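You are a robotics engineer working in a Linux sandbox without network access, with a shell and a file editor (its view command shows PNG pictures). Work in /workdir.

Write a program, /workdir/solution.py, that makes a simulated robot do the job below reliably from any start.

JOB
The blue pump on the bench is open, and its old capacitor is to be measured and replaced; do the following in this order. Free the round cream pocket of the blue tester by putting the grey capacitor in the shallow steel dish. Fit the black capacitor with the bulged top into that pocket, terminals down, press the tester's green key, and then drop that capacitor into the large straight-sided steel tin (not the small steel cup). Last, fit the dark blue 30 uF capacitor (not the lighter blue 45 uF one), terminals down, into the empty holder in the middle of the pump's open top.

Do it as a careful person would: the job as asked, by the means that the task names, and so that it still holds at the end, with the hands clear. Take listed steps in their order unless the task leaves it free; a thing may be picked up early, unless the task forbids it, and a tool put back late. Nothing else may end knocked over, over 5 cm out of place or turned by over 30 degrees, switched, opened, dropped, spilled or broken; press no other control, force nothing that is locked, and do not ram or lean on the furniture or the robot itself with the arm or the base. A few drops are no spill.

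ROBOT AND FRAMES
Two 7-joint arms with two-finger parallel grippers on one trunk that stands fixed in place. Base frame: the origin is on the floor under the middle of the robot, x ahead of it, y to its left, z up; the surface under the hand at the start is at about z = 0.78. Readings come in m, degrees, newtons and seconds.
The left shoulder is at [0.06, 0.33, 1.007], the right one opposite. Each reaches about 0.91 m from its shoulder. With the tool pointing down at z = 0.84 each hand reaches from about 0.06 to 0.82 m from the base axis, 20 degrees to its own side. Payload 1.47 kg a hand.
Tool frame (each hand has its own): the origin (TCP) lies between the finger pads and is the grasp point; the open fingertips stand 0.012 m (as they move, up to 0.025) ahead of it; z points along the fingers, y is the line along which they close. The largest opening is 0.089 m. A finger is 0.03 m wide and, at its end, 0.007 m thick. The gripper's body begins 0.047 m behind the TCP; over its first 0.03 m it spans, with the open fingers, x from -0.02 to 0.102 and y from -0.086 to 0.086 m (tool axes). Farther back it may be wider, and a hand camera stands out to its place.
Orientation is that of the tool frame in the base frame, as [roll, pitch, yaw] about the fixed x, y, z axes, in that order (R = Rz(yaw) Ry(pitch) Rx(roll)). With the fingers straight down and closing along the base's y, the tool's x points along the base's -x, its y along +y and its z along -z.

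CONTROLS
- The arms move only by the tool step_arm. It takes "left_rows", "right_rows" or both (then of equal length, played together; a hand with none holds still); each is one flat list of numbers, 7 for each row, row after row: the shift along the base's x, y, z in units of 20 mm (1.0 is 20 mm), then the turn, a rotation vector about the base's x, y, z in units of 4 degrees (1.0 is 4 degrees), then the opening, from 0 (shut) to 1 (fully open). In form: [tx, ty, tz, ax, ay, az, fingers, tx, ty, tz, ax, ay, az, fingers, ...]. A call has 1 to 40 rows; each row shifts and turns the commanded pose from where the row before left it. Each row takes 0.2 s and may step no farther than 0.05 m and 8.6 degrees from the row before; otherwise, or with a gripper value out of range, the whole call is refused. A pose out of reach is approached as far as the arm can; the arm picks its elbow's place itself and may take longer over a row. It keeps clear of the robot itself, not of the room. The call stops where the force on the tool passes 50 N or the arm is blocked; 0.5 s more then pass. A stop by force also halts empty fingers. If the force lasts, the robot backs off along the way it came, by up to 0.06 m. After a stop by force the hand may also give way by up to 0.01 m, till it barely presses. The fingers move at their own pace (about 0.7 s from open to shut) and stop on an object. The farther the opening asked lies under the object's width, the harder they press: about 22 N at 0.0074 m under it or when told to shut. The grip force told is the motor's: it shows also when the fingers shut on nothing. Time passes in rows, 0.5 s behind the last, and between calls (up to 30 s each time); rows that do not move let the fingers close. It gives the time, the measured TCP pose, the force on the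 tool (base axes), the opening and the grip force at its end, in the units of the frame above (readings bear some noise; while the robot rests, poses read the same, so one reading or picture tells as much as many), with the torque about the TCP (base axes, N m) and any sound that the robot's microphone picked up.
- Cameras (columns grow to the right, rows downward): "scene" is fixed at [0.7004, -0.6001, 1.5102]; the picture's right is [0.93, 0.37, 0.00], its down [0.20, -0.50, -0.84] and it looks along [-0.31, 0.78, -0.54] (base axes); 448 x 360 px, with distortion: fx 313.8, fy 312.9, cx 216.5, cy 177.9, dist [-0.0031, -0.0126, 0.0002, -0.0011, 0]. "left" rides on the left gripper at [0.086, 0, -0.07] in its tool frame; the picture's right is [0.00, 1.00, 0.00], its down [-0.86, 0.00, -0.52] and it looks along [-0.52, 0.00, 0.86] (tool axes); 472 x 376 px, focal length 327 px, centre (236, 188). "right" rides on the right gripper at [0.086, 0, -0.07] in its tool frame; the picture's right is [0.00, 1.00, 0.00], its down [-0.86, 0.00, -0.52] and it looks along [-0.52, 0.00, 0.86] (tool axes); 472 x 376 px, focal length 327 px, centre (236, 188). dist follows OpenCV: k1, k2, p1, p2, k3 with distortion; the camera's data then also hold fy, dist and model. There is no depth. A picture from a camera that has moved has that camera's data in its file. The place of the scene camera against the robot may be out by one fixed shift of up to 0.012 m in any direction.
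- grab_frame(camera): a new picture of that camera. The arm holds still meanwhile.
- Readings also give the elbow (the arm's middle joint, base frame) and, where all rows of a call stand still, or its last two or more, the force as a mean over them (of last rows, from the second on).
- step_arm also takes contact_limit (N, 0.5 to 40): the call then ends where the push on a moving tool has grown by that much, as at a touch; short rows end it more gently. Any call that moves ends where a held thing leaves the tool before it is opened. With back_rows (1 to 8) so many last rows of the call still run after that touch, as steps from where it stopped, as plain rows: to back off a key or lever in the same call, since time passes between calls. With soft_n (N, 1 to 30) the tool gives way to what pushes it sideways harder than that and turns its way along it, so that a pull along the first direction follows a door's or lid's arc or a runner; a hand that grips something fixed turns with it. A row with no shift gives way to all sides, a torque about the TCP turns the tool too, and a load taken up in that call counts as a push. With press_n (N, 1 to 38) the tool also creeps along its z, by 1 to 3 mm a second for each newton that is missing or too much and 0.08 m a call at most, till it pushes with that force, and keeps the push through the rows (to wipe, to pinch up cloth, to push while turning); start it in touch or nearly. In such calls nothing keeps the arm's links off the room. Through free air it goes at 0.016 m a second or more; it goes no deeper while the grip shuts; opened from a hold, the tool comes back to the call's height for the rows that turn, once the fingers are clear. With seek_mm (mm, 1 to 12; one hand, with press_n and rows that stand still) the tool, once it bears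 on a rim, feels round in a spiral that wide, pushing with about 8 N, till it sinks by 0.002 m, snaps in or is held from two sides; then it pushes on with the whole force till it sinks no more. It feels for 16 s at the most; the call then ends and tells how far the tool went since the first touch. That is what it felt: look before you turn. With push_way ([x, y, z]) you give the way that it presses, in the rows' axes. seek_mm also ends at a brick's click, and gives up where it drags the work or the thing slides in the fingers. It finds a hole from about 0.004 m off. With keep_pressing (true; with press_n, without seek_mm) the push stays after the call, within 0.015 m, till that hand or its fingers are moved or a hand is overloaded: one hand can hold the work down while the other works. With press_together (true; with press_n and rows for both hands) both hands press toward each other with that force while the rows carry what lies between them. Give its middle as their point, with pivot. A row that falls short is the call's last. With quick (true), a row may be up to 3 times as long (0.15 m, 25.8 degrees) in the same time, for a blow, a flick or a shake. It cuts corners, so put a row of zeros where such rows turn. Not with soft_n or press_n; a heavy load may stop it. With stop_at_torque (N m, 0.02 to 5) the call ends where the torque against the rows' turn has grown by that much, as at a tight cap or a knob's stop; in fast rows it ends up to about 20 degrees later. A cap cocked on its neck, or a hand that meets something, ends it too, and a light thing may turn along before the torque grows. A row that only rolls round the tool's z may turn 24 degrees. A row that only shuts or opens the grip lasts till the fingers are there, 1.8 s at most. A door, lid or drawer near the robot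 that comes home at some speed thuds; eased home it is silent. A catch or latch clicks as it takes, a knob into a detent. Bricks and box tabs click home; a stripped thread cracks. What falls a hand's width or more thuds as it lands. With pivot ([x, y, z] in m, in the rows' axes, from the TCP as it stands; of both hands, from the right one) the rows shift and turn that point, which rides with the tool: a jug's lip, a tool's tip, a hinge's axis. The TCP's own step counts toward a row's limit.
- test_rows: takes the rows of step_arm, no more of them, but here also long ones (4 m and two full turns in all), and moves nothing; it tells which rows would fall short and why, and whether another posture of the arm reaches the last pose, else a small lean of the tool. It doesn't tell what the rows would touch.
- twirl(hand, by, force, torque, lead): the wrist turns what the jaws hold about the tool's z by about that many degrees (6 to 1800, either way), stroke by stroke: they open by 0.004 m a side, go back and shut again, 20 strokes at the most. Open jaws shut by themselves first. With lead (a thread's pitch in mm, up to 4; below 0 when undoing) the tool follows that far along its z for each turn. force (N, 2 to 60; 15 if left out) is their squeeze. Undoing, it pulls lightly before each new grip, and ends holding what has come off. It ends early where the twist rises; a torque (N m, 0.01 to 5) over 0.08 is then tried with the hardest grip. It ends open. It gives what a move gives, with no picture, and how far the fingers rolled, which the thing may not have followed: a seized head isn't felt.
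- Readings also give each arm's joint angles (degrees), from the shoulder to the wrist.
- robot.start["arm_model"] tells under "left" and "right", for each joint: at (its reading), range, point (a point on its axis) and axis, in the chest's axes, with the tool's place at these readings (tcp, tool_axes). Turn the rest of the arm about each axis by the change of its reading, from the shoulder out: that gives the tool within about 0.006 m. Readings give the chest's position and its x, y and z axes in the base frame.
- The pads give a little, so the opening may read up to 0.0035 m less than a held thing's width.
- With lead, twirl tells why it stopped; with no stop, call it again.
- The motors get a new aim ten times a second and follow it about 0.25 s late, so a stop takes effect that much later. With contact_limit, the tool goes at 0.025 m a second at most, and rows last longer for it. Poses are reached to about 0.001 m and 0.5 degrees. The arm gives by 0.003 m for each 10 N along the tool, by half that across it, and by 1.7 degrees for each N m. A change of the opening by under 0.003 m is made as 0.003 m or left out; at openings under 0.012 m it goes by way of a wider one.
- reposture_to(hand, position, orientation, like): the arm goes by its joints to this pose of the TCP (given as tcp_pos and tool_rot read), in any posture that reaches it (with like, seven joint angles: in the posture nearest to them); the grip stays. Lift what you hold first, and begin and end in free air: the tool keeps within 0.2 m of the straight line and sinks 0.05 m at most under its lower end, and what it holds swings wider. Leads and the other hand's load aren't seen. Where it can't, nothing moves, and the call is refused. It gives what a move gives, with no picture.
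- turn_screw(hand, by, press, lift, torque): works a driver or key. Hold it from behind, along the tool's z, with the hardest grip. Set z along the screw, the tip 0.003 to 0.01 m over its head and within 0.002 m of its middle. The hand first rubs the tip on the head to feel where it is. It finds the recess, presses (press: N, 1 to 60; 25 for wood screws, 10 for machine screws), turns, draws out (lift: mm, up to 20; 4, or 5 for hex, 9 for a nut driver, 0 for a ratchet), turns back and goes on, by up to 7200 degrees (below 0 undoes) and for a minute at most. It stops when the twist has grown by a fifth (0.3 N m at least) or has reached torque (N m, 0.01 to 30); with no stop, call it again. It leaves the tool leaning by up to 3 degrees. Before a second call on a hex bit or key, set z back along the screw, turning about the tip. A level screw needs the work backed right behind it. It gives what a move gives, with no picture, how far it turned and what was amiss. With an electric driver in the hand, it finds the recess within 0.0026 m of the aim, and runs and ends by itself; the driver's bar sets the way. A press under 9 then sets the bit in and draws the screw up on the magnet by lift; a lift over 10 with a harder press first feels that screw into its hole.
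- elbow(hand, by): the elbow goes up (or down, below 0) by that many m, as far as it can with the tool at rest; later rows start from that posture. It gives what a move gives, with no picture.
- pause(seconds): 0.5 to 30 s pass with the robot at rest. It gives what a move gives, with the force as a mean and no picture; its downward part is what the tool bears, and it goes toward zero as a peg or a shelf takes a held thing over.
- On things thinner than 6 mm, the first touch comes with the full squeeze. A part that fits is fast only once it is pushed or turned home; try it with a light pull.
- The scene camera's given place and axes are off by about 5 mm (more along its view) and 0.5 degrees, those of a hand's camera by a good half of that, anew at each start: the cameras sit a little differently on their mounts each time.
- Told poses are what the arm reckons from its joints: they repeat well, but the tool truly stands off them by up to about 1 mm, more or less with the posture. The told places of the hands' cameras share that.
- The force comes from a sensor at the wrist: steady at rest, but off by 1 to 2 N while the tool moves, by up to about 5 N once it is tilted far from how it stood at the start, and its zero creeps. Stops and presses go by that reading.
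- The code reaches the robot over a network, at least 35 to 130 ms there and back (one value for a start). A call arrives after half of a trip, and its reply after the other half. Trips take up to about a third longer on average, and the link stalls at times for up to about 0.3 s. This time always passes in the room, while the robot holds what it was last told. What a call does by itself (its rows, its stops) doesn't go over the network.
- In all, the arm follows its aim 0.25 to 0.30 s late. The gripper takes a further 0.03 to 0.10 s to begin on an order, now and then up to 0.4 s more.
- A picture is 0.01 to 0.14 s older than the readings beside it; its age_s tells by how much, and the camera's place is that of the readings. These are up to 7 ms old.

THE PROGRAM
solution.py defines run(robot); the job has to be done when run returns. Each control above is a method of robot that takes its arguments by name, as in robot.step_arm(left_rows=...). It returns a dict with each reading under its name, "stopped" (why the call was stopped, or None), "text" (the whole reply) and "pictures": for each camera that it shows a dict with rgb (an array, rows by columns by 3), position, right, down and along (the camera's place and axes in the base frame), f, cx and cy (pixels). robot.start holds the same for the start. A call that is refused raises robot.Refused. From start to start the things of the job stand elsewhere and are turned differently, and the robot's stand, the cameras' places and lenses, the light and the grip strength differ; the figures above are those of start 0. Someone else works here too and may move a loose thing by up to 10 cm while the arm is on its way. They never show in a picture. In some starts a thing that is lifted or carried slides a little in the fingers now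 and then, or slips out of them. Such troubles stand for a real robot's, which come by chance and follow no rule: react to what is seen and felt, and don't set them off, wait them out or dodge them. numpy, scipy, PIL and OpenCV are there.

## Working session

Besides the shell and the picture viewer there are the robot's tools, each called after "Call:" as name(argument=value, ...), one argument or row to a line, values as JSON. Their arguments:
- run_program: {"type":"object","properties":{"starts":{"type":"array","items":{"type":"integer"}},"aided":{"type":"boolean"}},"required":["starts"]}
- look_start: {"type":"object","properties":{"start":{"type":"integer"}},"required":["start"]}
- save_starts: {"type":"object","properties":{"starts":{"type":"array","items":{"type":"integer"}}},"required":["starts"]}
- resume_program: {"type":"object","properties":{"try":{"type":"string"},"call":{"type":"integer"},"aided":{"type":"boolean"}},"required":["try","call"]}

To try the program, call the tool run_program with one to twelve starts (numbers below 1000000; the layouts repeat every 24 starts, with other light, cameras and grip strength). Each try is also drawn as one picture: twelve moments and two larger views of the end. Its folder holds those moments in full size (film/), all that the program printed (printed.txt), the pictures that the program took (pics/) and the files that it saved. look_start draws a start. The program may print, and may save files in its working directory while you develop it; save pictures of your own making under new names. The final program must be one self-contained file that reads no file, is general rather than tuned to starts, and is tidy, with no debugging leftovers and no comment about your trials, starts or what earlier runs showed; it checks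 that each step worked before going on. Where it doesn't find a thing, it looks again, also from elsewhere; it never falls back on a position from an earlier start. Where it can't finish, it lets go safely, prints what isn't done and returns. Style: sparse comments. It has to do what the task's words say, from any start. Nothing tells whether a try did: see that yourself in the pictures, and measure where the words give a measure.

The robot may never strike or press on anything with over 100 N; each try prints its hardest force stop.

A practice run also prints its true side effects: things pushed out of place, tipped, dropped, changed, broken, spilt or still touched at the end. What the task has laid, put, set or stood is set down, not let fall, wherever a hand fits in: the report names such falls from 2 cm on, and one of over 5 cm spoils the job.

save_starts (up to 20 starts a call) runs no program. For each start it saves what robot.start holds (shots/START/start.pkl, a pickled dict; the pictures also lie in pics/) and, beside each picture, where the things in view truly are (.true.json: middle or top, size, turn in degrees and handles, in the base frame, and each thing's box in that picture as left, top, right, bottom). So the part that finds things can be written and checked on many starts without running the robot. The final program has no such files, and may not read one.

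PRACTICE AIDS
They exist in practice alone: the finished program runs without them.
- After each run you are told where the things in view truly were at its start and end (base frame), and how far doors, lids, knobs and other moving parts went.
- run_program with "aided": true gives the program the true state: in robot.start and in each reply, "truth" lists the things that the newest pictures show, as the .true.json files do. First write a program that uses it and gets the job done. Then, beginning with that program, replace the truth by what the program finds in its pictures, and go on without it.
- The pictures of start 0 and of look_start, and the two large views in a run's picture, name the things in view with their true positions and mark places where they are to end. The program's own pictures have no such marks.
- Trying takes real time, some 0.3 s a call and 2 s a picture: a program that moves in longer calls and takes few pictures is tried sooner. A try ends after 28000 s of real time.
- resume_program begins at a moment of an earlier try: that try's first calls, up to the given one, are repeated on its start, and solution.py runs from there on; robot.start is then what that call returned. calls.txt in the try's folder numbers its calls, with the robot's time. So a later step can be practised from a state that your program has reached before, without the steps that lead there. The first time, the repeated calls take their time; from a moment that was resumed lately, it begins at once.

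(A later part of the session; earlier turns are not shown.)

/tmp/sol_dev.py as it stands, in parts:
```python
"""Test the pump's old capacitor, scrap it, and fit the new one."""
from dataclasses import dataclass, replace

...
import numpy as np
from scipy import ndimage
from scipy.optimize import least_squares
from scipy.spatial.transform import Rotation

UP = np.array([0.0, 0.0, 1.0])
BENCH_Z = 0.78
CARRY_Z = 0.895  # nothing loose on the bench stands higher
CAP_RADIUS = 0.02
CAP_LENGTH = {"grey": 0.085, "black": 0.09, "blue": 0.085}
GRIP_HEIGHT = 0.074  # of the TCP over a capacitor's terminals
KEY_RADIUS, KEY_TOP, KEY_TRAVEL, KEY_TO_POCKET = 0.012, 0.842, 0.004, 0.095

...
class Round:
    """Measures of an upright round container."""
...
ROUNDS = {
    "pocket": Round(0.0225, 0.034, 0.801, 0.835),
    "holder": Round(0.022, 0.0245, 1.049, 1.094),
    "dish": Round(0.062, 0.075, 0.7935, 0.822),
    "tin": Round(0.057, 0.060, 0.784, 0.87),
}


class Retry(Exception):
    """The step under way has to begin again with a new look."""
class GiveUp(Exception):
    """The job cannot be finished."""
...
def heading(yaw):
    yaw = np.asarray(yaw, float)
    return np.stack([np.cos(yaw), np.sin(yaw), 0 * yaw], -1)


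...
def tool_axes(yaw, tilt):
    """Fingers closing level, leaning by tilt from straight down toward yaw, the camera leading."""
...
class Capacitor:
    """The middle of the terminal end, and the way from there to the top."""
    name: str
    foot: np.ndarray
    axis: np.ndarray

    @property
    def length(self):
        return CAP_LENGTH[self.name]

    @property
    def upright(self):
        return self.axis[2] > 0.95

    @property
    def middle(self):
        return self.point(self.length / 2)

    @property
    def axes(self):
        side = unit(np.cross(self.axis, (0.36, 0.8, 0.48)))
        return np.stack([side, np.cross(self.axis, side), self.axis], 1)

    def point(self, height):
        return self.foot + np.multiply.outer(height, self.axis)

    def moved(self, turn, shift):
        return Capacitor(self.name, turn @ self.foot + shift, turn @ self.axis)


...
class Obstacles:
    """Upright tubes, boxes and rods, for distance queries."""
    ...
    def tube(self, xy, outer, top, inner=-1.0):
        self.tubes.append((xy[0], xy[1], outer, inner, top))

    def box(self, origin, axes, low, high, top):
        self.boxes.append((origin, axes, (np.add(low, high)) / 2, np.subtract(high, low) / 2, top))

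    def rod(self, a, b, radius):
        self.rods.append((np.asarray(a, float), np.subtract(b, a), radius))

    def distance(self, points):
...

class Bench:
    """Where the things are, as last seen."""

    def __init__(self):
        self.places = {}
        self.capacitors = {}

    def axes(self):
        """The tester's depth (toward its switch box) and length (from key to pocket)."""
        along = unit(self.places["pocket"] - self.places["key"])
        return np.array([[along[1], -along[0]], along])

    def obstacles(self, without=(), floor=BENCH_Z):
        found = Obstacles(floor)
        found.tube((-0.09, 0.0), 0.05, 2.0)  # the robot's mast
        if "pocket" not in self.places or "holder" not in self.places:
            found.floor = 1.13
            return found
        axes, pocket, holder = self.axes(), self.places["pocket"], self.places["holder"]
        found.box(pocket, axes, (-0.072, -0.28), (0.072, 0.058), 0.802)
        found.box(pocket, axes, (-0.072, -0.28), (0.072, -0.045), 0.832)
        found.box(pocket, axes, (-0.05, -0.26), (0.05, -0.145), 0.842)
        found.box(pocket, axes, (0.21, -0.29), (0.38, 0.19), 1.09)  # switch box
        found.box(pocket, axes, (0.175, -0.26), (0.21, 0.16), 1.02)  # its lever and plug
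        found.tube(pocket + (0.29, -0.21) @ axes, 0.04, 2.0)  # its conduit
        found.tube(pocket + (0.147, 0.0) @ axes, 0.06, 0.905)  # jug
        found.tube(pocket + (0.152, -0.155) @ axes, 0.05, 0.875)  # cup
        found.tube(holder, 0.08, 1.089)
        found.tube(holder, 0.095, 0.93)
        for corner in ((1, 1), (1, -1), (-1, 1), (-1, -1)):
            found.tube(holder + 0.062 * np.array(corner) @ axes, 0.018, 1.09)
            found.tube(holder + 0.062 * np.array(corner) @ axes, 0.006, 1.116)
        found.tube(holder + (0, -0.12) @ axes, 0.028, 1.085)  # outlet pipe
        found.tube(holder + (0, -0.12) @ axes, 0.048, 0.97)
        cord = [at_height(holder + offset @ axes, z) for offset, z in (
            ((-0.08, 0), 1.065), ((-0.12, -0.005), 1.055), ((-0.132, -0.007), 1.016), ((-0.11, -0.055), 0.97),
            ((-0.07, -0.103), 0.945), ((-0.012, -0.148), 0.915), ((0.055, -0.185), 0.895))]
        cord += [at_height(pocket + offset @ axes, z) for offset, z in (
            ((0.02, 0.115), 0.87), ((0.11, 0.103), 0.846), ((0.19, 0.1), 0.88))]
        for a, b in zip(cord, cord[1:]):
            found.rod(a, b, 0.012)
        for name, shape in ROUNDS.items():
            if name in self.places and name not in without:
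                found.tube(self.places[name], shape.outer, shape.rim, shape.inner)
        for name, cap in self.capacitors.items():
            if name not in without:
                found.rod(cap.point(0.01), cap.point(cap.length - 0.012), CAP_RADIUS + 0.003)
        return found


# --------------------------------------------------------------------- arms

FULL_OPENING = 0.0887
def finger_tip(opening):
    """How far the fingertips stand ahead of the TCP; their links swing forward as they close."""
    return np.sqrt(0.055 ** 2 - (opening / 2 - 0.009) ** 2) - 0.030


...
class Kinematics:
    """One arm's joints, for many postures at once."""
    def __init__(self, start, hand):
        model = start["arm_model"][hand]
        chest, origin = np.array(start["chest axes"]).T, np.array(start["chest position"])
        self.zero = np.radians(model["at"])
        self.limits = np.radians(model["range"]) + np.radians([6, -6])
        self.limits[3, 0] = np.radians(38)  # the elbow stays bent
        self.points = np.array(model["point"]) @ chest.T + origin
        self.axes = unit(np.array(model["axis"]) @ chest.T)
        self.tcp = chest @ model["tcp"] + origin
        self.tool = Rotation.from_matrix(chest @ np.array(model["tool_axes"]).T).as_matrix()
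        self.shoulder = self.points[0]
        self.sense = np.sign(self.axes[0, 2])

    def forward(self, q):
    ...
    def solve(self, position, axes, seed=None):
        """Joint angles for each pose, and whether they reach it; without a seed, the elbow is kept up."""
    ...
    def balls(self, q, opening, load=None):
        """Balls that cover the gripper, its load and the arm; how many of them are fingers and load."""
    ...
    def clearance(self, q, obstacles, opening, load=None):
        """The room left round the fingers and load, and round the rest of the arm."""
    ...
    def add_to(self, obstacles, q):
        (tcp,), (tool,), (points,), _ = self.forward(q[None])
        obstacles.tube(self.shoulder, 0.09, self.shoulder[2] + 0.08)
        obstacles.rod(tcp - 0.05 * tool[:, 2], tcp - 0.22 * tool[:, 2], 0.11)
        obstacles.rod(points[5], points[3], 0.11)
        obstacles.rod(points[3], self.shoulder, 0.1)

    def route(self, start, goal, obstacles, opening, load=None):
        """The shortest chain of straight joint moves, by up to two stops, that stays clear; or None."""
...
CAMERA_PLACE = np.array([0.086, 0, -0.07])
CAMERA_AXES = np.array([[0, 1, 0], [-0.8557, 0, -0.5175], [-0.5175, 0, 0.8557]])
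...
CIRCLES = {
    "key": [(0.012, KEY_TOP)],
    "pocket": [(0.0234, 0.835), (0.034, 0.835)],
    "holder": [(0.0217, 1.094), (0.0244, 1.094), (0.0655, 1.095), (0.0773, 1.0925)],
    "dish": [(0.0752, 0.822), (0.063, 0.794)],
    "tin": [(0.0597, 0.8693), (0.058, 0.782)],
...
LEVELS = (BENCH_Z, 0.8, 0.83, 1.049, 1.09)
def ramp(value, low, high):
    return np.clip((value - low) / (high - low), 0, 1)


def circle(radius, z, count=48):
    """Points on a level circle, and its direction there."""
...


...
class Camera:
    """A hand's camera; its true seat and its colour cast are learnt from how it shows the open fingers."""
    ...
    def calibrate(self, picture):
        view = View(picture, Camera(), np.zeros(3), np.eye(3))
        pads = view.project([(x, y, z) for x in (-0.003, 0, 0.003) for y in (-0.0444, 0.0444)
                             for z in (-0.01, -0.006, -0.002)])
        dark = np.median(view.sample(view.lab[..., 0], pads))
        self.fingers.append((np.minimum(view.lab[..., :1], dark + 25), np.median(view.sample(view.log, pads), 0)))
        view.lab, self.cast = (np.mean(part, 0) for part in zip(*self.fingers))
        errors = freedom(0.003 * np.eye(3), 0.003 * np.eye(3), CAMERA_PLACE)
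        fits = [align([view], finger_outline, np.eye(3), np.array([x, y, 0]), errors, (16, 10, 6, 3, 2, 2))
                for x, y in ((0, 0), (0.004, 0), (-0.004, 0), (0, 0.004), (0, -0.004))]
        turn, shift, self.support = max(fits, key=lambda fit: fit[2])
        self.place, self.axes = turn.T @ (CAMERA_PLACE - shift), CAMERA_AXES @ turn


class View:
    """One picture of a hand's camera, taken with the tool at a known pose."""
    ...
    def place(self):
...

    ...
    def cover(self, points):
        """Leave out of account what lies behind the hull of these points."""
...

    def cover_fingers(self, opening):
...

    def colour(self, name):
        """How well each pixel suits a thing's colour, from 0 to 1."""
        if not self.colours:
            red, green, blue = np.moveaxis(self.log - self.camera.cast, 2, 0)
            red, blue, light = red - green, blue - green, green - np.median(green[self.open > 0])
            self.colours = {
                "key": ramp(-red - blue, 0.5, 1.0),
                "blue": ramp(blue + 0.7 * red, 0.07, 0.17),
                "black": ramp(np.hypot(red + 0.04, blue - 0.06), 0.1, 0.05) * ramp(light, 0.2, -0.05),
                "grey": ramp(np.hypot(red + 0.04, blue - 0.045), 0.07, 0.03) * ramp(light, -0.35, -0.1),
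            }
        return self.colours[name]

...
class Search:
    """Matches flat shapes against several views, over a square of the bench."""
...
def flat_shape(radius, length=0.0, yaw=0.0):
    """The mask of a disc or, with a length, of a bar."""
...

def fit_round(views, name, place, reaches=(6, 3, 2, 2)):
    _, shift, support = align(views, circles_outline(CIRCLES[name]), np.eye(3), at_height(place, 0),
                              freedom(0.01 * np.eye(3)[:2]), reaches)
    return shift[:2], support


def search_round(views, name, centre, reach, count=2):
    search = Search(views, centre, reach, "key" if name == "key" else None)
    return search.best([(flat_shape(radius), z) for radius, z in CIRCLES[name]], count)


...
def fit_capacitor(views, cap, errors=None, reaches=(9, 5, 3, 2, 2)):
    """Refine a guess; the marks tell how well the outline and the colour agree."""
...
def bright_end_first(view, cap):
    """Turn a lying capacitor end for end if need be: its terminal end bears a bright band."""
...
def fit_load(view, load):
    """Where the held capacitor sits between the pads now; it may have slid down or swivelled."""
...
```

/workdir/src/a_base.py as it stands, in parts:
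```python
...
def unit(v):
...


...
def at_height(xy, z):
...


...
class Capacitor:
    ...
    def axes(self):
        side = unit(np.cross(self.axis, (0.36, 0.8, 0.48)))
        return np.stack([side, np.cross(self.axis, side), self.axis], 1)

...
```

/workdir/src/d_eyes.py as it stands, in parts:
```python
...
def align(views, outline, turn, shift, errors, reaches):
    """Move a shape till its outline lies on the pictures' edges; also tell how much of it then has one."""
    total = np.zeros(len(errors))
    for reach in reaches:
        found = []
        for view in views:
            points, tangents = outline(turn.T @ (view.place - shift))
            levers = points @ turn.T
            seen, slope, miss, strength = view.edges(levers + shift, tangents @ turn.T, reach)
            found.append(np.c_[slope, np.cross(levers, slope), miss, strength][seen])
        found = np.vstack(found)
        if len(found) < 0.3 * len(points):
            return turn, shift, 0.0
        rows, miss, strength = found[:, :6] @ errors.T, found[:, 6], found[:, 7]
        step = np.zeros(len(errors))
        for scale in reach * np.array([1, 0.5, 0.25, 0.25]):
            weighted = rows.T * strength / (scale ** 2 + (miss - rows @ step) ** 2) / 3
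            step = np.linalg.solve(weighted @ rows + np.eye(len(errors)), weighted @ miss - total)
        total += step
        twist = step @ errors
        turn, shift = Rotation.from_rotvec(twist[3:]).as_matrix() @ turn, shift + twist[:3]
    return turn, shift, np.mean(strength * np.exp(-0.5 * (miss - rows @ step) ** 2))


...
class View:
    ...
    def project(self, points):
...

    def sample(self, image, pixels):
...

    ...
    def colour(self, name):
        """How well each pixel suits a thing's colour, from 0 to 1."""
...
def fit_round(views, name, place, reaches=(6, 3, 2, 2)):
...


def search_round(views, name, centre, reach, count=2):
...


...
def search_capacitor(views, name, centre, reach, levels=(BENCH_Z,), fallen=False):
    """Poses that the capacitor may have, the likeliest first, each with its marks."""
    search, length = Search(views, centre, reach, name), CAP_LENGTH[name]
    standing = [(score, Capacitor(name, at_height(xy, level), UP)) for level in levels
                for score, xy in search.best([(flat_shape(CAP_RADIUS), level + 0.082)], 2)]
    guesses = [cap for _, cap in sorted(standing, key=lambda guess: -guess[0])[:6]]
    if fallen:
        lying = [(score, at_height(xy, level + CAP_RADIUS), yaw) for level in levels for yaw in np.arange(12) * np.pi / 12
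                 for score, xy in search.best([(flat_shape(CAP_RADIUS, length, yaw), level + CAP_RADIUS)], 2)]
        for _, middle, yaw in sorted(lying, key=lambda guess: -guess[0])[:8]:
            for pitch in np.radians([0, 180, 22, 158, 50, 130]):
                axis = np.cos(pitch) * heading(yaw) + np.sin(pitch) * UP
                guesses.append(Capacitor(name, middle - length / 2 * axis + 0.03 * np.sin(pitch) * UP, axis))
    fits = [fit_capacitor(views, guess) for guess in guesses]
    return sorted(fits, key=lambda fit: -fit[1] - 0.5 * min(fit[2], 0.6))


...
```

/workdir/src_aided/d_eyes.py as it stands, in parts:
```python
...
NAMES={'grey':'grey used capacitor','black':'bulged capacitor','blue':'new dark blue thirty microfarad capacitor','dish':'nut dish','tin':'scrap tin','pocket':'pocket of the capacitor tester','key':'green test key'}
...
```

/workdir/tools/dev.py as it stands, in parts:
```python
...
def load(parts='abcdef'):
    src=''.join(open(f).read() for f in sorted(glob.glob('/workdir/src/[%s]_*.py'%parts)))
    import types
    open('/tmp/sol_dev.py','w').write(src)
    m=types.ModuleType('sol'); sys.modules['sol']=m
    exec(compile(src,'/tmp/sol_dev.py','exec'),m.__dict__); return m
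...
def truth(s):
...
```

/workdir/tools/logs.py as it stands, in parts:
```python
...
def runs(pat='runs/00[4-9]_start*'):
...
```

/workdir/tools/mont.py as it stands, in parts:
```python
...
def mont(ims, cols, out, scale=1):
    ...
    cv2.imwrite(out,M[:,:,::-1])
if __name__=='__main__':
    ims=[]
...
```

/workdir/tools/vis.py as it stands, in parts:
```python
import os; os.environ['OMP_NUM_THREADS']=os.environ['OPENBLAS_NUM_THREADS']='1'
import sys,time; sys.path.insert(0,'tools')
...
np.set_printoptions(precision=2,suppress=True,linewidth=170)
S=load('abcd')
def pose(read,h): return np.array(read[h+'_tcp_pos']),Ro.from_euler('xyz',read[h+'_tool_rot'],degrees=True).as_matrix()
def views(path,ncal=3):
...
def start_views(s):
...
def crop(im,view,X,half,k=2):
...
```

View /workdir/v/m2.png

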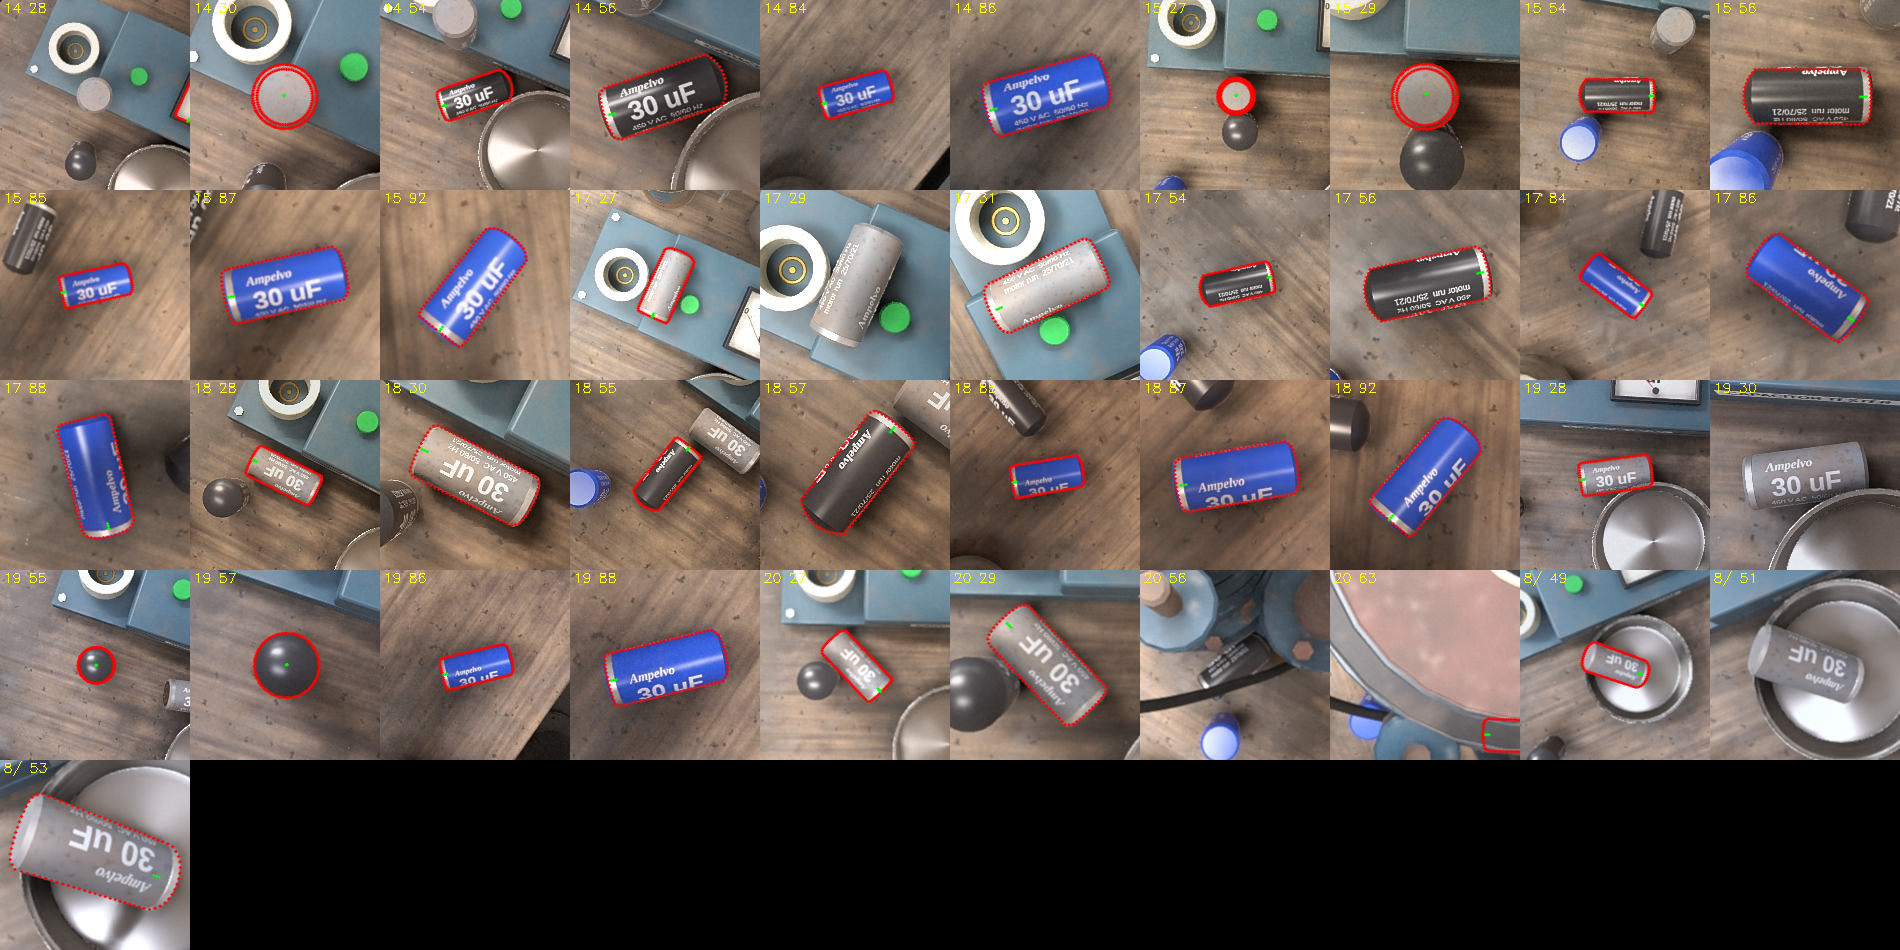

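```bash
cd /workdir && python - <<'E'
s=open('src/d_eyes.py').read()
s=s.replace('''        if len(found) < 0.3 * len(points):
            return turn, shift, 0.0
''','''        in_sight = min(len(found) / len(points) / 0.6, 1)
        if in_sight < 0.3:
            return turn, shift, 0.0
''')
s=s.replace("return turn, shift, np.mean(strength * np.exp(","return turn, shift, in_sight * np.mean(strength * np.exp(")
s=s.replace("key=lambda fit: -fit[1] - 0.5 * min(fit[2], 0.6))","key=lambda fit: -fit[1] - 0.7 * fit[2])")
open('src/d_eyes.py','w').write(s)
s=open('src/a_base.py').read()
s=s.replace("side = unit(np.cross(self.axis, (0.36, 0.8, 0.48)))","side = unit(np.cross(self.axis, (1e-4, 0, 1)))")
open('src/a_base.py','w').write(s)
E
cat > tools/t_acc.py <<'E'
import sys; sys.path.insert(0,'tools')
from vis import *
R={}
for s in range(int(sys.argv[1]),24,2):
    V=start_views(s); P=truth(s); v=S.unit(P['pocket']-P['key']); mid=P['pocket']+np.array([-.2,.05])@np.array([[v[1],-v[0]],v]); t=time.time()
    for n in ('key','pocket','holder','dish','tin','black','blue'):
        if n in S.CIRCLES:
            C=[(S.fit_round(V,n,xy,(4,3,2,2)),sc) for sc,xy in S.search_round(V,n,*((np.array([.35,0]),.8) if n=='key' else (P['key'],.11) if n=='pocket' else (mid,.45)),3)]
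            C=[(xy,sup,sc) for (xy,sup),sc in C]
        else: C=[(c.foot[:2],sup,col) for c,sup,col in S.search_capacitor(V,n,mid,.45)]
        for xy,a,b in C:
            e=np.linalg.norm(xy-P[n]); R.setdefault((n,e<.012),[]).append((a,b,e*1000,s))
    print(round(time.time()-t,1),end=' ')
pickle.dump(R,open(f'v/acc{sys.argv[1]}.pkl','wb'))
E
python tools/t_acc.py 0 & python tools/t_acc.py 1; wait; python - <<'E'
import sys; sys.path.insert(0,'tools')
from vis import *
R={}
for i in (0,1):
    for k,v in pickle.load(open(f'v/acc{i}.pkl','rb')).items(): R.setdefault(k,[]).extend(v)
print()
for k in sorted(R):
    Q=np.array(R[k]); o=np.argsort((Q[:,0]+Q[:,1])*(1 if k[1] else -1))[:4]; print(k,len(Q),'range',Q[:,:2].min(0),Q[:,:2].max(0),'maxerr' if k[1] else '',Q[:,2].max().round(1) if k[1] else '',*Q[o][:,[0,1,3]])
ims=[]
for p in runs('runs/00[67]_*')[:12]:
    F,_=views(p); P=truth(int(p.split('start')[1].split('/')[0])); v=S.unit(P['pocket']-P['key']); X=S.at_height(P['holder']+.24*v,.8)
    G=[f for f in F if f['view'].sample(f['view'].open,f['view'].project(np.array([X,X+[.05,0,0],X-[.05,0,0],X+[0,.05,0]]))).min()>.9]
    if G:
        f=G[-1]; a=crop(f['pic']['rgb'],f['view'],X,118,1); b=crop(np.uint8(np.dstack([f['view'].colour(c) for c in('grey','black','blue')])*255),f['view'],X,118,1); ims.append(np.vstack([a,b]))
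mont(ims[:8],8,'v/m1.png')
E
```

```text
4.1 4.5 3.8 4.3 4.1 3.5 3.7 3.6 3.7 3.8 3.6 3.4 4.2 4.5 4.9 3.9 5.0 5.5 3.5 3.6 4.0 3.7 3.4 3.4 
('black', np.False_) 24 range [0.32 0.  ] [0.82 0.75]   [0.37 0.75 2.  ] [ 0.82  0.   14.  ] [ 0.8  0.  12. ] [ 0.8  0.  10. ]
('black', np.True_) 24 range [0.53 0.62] [0.72 0.81] maxerr 7.2 [ 0.53  0.68 15.  ] [0.59 0.66 1.  ] [0.64 0.63 7.  ] [ 0.64  0.63 18.  ]
('blue', np.False_) 24 range [0.32 0.  ] [0.65 0.75]   [0.36 0.75 2.  ] [ 0.38  0.66 16.  ] [0.43 0.6  3.  ] [0.38 0.49 8.  ]
('blue', np.True_) 24 range [0.49 0.67] [0.73 0.99] maxerr 5.3 [ 0.68  0.67 10.  ] [ 0.55  0.89 16.  ] [ 0.55  0.91 22.  ] [ 0.49  0.99 15.  ]
('dish', np.False_) 48 range [0.15 0.27] [0.47 0.48]   [ 0.43  0.48 14.  ] [ 0.47  0.42 11.  ] [ 0.43  0.44 10.  ] [ 0.44  0.42 23.  ]
('dish', np.True_) 24 range [0.49 0.48] [0.7  0.59] maxerr 7.6 [ 0.49  0.5  21.  ] [0.55 0.48 0.  ] [ 0.58  0.48 23.  ] [0.58 0.49 6.  ]
('holder', np.False_) 59 range [0.17 0.23] [0.5  0.32]   [ 0.5   0.27 19.  ] [ 0.49  0.27 15.  ] [ 0.41  0.3  13.  ] [0.45 0.26 9.  ]
('holder', np.True_) 13 range [0.   0.27] [0.73 0.59] maxerr 10.6 [0.   0.29 0.  ] [ 0.13  0.27 18.  ] [ 0.32  0.34 14.  ] [0.47 0.4  1.  ]
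('key', np.False_) 48 range [0.   0.41] [0.86 0.67]   [0.86 0.67 4.  ] [0.83 0.65 8.  ] [ 0.76  0.58 14.  ] [0.79 0.52 5.  ]
('key', np.True_) 24 range [0.63 1.1 ] [0.9  1.46] maxerr 6.2 [0.87 1.1  4.  ] [ 0.78  1.2  16.  ] [ 0.65  1.34 22.  ] [ 0.63  1.41 14.  ]
('pocket', np.False_) 48 range [0.18 0.24] [0.52 0.42]   [ 0.52  0.35 13.  ] [0.46 0.34 9.  ] [0.44 0.36 5.  ] [0.47 0.31 3.  ]
('pocket', np.True_) 24 range [0.49 0.42] [0.74 0.61] maxerr 6.7 [ 0.49  0.56 15.  ] [0.51 0.56 1.  ] [ 0.66  0.42 22.  ] [0.56 0.53 6.  ]
('tin', np.False_) 48 range [0.   0.24] [0.45 0.41]   [ 0.44  0.37 21.  ] [ 0.39  0.36 10.  ] [ 0.42  0.32 11.  ] [ 0.44  0.29 19.  ]
('tin', np.True_) 24 range [0.41 0.44] [0.65 0.66] maxerr 5.2 [0.41 0.46 0.  ] [ 0.51  0.44 16.  ] [ 0.53  0.48 22.  ] [0.52 0.52 6.  ]
```

View /workdir/v/m1.png

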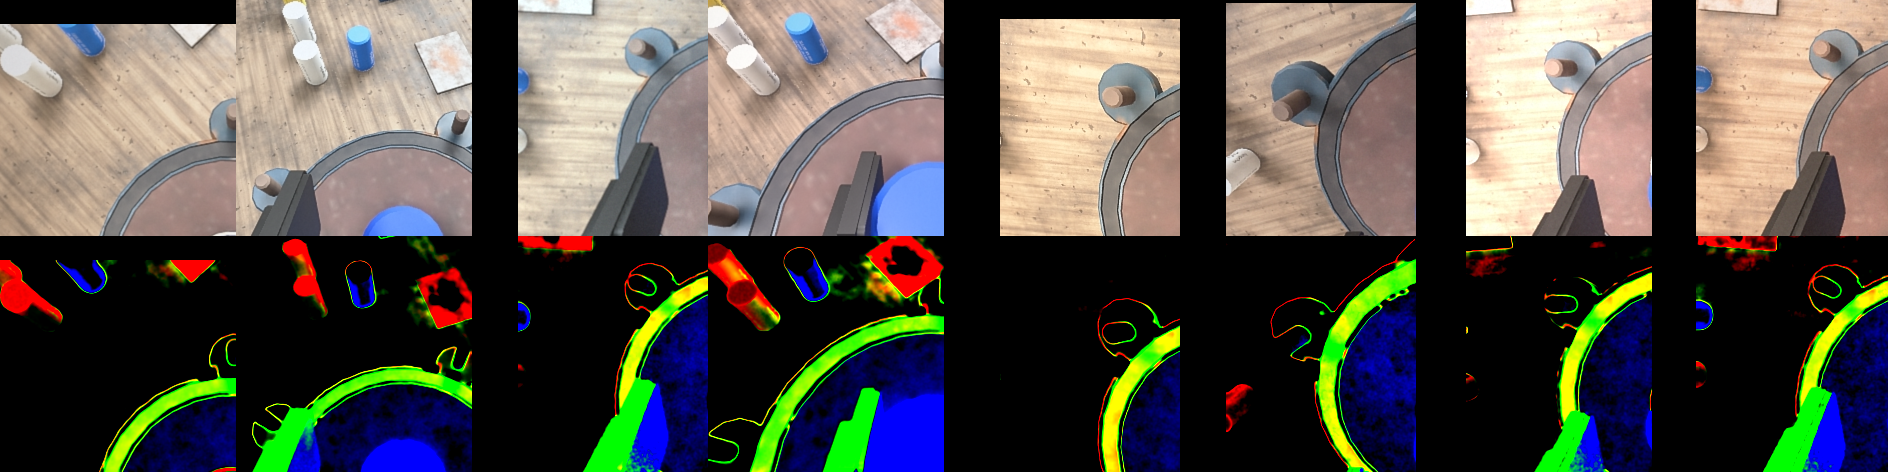

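```bash
cd /workdir && cat > tools/t_col2.py <<'E'
import sys; sys.path.insert(0,'tools')
from vis import *
im=np.full((700,1000,3),255,np.uint8); W=[]
for p in runs('runs/00[4678]_*'):
    F,_=views(p); P=truth(int(p.split('start')[1].split('/')[0])); u=S.unit(P['pocket']-P['key'])
    for f in F:
        v=f['view']; r,g,b=np.moveaxis(v.log-v.camera.cast,2,0); r,b,l=r-g,b-g,g-np.median(g[v.open>0])
        m=cv2.erode(np.uint8((b>.22)&(r<0)&(v.open>0)&(l>-.7)),np.ones((3,3)))
        n,lab,st,cen=cv2.connectedComponentsWithStats(m)
        T=f['truth'].get(NAMES['blue'])
        for k in range(1,n):
            if st[k,4]<40: continue
            ray=np.r_[(cen[k]-v.centre)/v.focal,1]@v.axes; X=v.place+ray*(.83-v.place[2])/ray[2]
            if T and np.linalg.norm(np.cross(S.unit(ray),np.array(T['centre'])-v.place))<.04: col=(0,0,255)
            elif (X[:2]-P['holder'])@u>.12: col=(255,0,0)
            else: continue
            ix=np.argwhere(lab==k); ix=ix[np.random.randint(0,len(ix),12)]
            for y,x in ix: cv2.circle(im,(int(900+r[y,x]*700),int(690-b[y,x]*600)),1,col,-1)
for a in np.arange(-1.2,.1,.2): cv2.putText(im,f'{a:.1f}',(int(885+a*700),690),0,.5,0)
for a in np.arange(.2,1.1,.2): cv2.putText(im,f'{a:.1f}',(930,int(690-a*600)),0,.5,0)
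mont([im],1,'v/m1.png')
E
python tools/t_col2.py
```

```text
(no output)
```

View /workdir/v/m1.png

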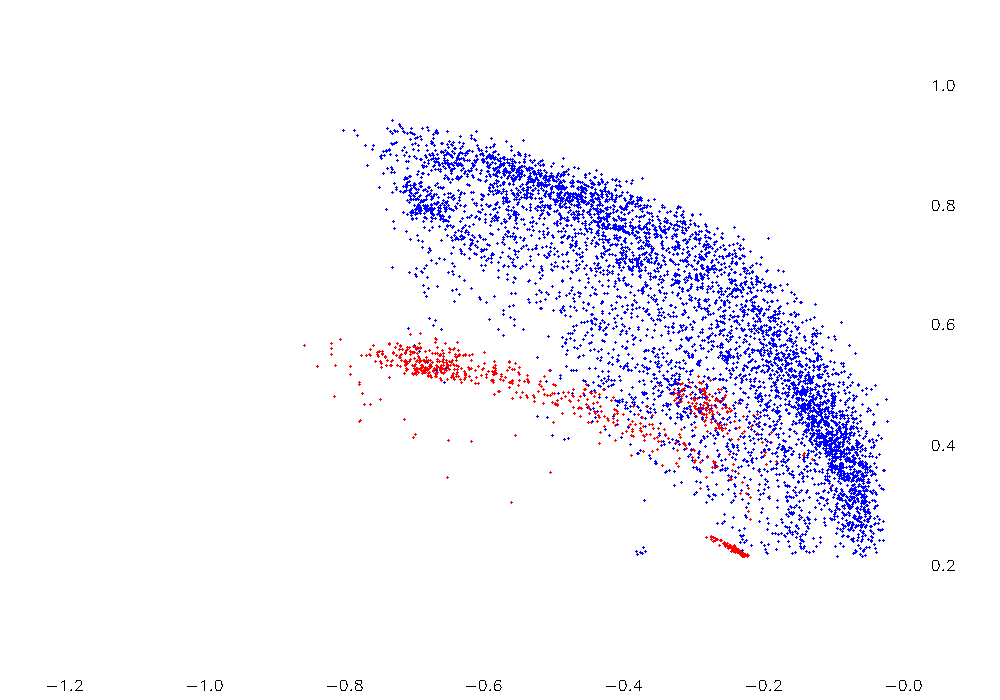

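```bash
cd /workdir && python - <<'E'
import pickle
print(pickle.load(open('shots/0/start.pkl','rb'))['arm_model']['left']['range'])
s=open('src/d_eyes.py').read()
s=s.replace('''"blue": ramp(blue + 0.7 * red, 0.07, 0.17),''','''# Only the dark blue capacitor earns the second part; the first allows for glare on it.
                "blue": 0.45 * ramp(blue + 0.75 * red, 0.05, 0.15) * ramp(blue, 0.1, 0.2) + 0.55 * ramp(blue, 0.58, 0.66),''')
s=s.replace('''ramp(light, -0.35, -0.1),''','''ramp(abs(light - 0.2), 0.5, 0.3),''')
s=s.replace("turn, shift, self.support = max(","turn, shift, _ = max(")
s=s.replace('''def search_round(views, name, centre, reach, count=2):
    search = Search(views, centre, reach, "key" if name == "key" else None)
    return search.best([(flat_shape(radius), z) for radius, z in CIRCLES[name]], count)
''','''def search_round(views, name, centre, reach):
    """Where a round thing stands within reach of the centre, or None."""
    colour, enough = ("key", 0.8) if name == "key" else (None, 0.38)
    search = Search(views, centre, reach, colour)
    fits = [(score, *fit_round(views, name, place, (4, 3, 2, 2)))
            for score, place in search.best([(flat_shape(radius), z) for radius, z in CIRCLES[name]], 3)]
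    fits = [fit for fit in fits if fit[0] > enough and fit[2] > 0.46]
    return max(fits, key=lambda fit: fit[0] + fit[2])[1] if fits else None
''')
s=s.replace("def fit_round(views, name, place, reaches=(6, 3, 2, 2)):","def fit_round(views, name, place, reaches=(9, 5, 3, 2, 2)):")
open('src/c_eyes.py','w').write(s)

s=open('src/a_base.py').read()
s=s.replace('''    "tin": Round(0.057, 0.060, 0.784, 0.87),
}''','''    "tin": Round(0.057, 0.060, 0.784, 0.87),
    "spot": Round(0.0, 0.0, BENCH_Z, BENCH_Z),  # a free place on the bench, for taking a new grip
}
SOCKETS = ("pocket", "holder")''')
s=s.replace("GRIP_HEIGHT = 0.074  # of the TCP over a capacitor's terminals\n","")
s=s.replace("from dataclasses import dataclass, replace","from dataclasses import dataclass").replace("from scipy import ndimage\nfrom scipy.optimize import least_squares\n","")
s=s.replace("return self.axis[2] > 0.95","return self.axis[2] > 0.98")
s=s.replace('''    def moved(self, turn, shift):
        return Capacitor(self.name, turn @ self.foot + shift, turn @ self.axis)
''','''    @property
    def underside(self):
        """The point on which it rests."""
        return self.foot if self.axis[2] > 0.7 else self.middle - CAP_RADIUS * UP

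    def moved(self, turn, shift):
        return Capacitor(self.name, turn @ self.foot + shift, turn @ self.axis)

    def settled(self):
        """The same without the errors of measurement that the bench rules out."""
        if self.upright:
            return Capacitor(self.name, self.point(0.07) - 0.07 * UP, UP)
        ends = self.point(np.array([0, self.length]))
        if abs(self.axis[2]) < 0.15 and self.underside[2] < BENCH_Z + 0.007:
            ends[:, 2] = BENCH_Z + CAP_RADIUS
        return Capacitor(self.name, ends[0], unit(ends[1] - ends[0]))
''')
open('src/a_base.py','w').write(s)

s=open('src/b_motion.py').read()
a=s.index('class Bench:'); b=s.index('# --------------------------------------------------------------------- arms')
s=s[:a]+'''class Bench:
    """Where the things are, as last seen."""

    def __init__(self):
        self.places = {}
        self.capacitors = {}
        self.lost = {}  # where each missing capacitor was last

    def note(self, cap):
        self.capacitors[cap.name] = cap.settled()
        return self.capacitors[cap.name]

    def lose(self, name, near):
        self.capacitors.pop(name, None)
        self.lost[name] = near[:2]

    def axes(self):
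        """The tester's depth (toward its switch box) and length (from key to pocket)."""
        along = unit(self.places["pocket"] - self.places["key"])
        return np.array([[along[1], -along[0]], along])

    def beside_pocket(self, offset):
        return self.places["pocket"] + offset @ self.axes()

    def holds(self, target, cap):
        shape, off = ROUNDS[target], np.linalg.norm(cap.middle[:2] - self.places[target])
        if target in SOCKETS:
            return cap.upright and off < 0.007 and abs(cap.foot[2] - shape.floor) < 0.008
        return off < shape.inner - 0.012 and cap.underside[2] < shape.rim - 0.008

    def obstacles(self, without=(), floor=BENCH_Z):
        found = Obstacles(floor if "holder" in self.places else 1.13)
        found.tube((-0.09, 0.0), 0.05, 2.0)  # the robot's mast
        if "pocket" in self.places:
            self.add_tester(found)
        if "holder" in self.places:
            self.add_pump(found)
        for name, shape in ROUNDS.items():
            if name in self.places and shape.outer:
                found.tube(self.places[name], shape.outer, shape.rim, shape.inner)
                found.tube(self.places[name], shape.outer, shape.floor)
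        for name, cap in self.capacitors.items():
            if name not in without:
                found.rod(cap.point(0.012), cap.point(cap.length - 0.012), CAP_RADIUS + 0.002)
        return found

    def add_tester(self, found):
        axes, pocket = self.axes(), self.places["pocket"]
        found.box(pocket, axes, (-0.072, -0.28), (0.072, 0.058), 0.802)
        found.box(pocket, axes, (-0.072, -0.28), (0.072, -0.045), 0.831)
        found.box(pocket, axes, (-0.05, -0.26), (0.05, -0.145), 0.842)  # its meter
        found.box(pocket, axes, (0.21, -0.29), (0.38, 0.19), 1.09)  # switch box
        found.box(pocket, axes, (0.175, -0.26), (0.21, 0.16), 1.02)  # its lever and plug
        found.tube(self.beside_pocket((0.29, -0.21)), 0.04, 2.0)  # its conduit
        found.tube(self.beside_pocket((0.147, 0.0)), 0.06, 0.905)  # jug
        found.tube(self.beside_pocket((0.152, -0.155)), 0.05, 0.875)  # cup

    def add_pump(self, found):
        axes, holder = self.axes(), self.places["holder"]
        found.tube(holder, 0.08, ROUNDS["holder"].rim, ROUNDS["holder"].inner)
        found.tube(holder, 0.095, 0.93)
        for corner in ((1, 1), (1, -1), (-1, 1), (-1, -1)):
            found.tube(holder + 0.062 * np.array(corner) @ axes, 0.018, 1.09)
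            found.tube(holder + 0.062 * np.array(corner) @ axes, 0.006, 1.116)
        found.tube(holder + (0, -0.12) @ axes, 0.028, 1.085)  # outlet pipe
        found.tube(holder + (0, -0.12) @ axes, 0.048, 0.97)
        cord = [at_height(holder + offset @ axes, z) for offset, z in (
            ((-0.08, 0), 1.065), ((-0.12, -0.005), 1.055), ((-0.132, -0.007), 1.016), ((-0.11, -0.055), 0.97),
            ((-0.07, -0.103), 0.945), ((-0.012, -0.148), 0.915), ((0.055, -0.185), 0.895))]
        cord += [at_height(self.beside_pocket(offset), z) for offset, z in (
            ((0.02, 0.115), 0.87), ((0.11, 0.103), 0.846), ((0.19, 0.1), 0.88))]
        for a, b in zip(cord, cord[1:]):
            found.rod(a, b, 0.012)


'''+s[b:]
s=s.replace("# --------------------------------------------------------------------- arms","# --------------------------------------------------------------- kinematics")
open('src/b_motion.py','w').write(s)
E
rm src/d_eyes.py src/c_arm.py src/e_job.py
cat > src/d_arm.py <<'E'


# --------------------------------------------------------------------- arms

class Arm:
    """One arm of the robot: its latest readings, and the pose it was last told to take."""

    def __init__(self, robot, hand, bench):
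        self.robot, self.hand, self.bench = robot, hand, bench
        self.model = Kinematics(robot.start, hand)
        self.camera = Camera()
        self.load = None  # the held capacitor, in the tool frame
        self.asked = 1.0
        self.note(robot.start)
        self.aim, self.aim_axes = self.tcp, self.axes

    @property
    def held(self):
        return self.load.moved(self.axes, self.tcp)

    def note(self, reply):
        self.tcp = np.array(reply[self.hand + "_tcp_pos"])
        self.axes = Rotation.from_euler("xyz", reply[self.hand + "_tool_rot"], degrees=True).as_matrix()
        self.q = np.radians(reply[self.hand + "_joint angles"])
        self.force = np.array(reply[self.hand + "_wrist_force"])
        self.opening = reply[self.hand + "_opening"]
        self.heard = str(reply.get("heard", ""))

    def order(self, control, tcp, axes, may_stop=False, **arguments):
        """Give one order, make sure that the load is still there, and tell whether the order was cut short."""
        try:
            reply = control(**arguments)
        except self.robot.Refused as why:
            raise Retry(f"a move was refused: {why}")
        self.note(reply)
        stopped = reply["stopped"]
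        self.aim, self.aim_axes = (self.tcp, self.axes) if stopped or tcp is None else (tcp, axes)
        if self.load and (self.opening < 0.038 or "left the" in str(stopped)):
            self.note(self.robot.pause(seconds=2))
            if self.opening < 0.03:
                name, self.load = self.load.name, None
                self.bench.lose(name, self.tcp)
                raise Retry(f"the {name} capacitor slipped out of the fingers")
        if stopped and not may_stop:
            raise Retry(f"a move was cut short: {stopped}")
        return bool(stopped)

    def swing(self, q):
        """Move by the joints."""
        (tcp,), (axes,), _, _ = self.model.forward(q[None])
        turn = Rotation.from_matrix(axes).as_euler("xyz", degrees=True)
        self.order(self.robot.reposture_to, tcp, axes, hand=self.hand, position=tcp.tolist(),
                   orientation=turn.tolist(), like=np.degrees(q).tolist())

    def move(self, tcp, axes=None, opening=None, pace=0.02, **options):
        """Move in a straight line, by at most pace metres a row."""
        if opening is not None:
            self.asked = min(opening / FULL_OPENING, 1.0)
        axes = self.aim_axes if axes is None else axes
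        shift = tcp - self.aim
        turn = Rotation.from_matrix(axes @ self.aim_axes.T).as_rotvec(degrees=True)
        count = int(min(max(np.linalg.norm(shift) / pace, np.linalg.norm(turn) / 5, 1) + 1, 40))
        row = [float(v) for v in (*(shift / 0.02 / count), *(turn / 4 / count), self.asked)]
        pressing = "press_n" in options
        return self.order(self.robot.step_arm, None if pressing else tcp, axes, pressing or "contact_limit" in options,
                          **{self.hand + "_rows": row * count}, **options)

    def grip(self, opening):
        self.move(self.aim, opening=opening)

    def look(self, picture=None):
        """Take a picture; it also tells how a held capacitor sits in the fingers now."""
        picture = picture or self.robot.grab_frame(camera=self.hand)["pictures"][self.hand]
        if self.opening > FULL_OPENING - 0.001 and len(self.camera.fingers) < 4:
            self.camera.calibrate(picture)
        view = View(picture, self.camera, self.tcp, self.axes)
        if self.load:
            load, support = fit_load(view, self.load)
            if support > 0.35:
                self.load = load
            ends = np.vstack([circle(CAP_RADIUS + 0.001, z)[0] for z in (0, 0.084)])
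            view.cover(self.held.foot + ends @ self.held.axes.T)
        view.cover_fingers(self.opening)
        return view
E
cat > src/e_plan.py <<'E'


# ----------------------------------------------------------------- planning

GRASP_OPENING, NARROW_OPENING = 0.066, 0.049
LEVEL_VIEW = np.radians(31)  # the tilt at which the hand's camera looks straight down
TILTS = np.radians([31, 20, 10, 0, 40, 48, 55, 62, 70])
YAWS = np.radians(np.arange(-180, 180, 15))


@dataclass
class Stance:
    """The tool's axes at one place, and the TCP's stops there from the lowest on."""
    axes: np.ndarray
    stops: list
    cost: float = 0.0
    opening: float = GRASP_OPENING


@dataclass
class Plan:
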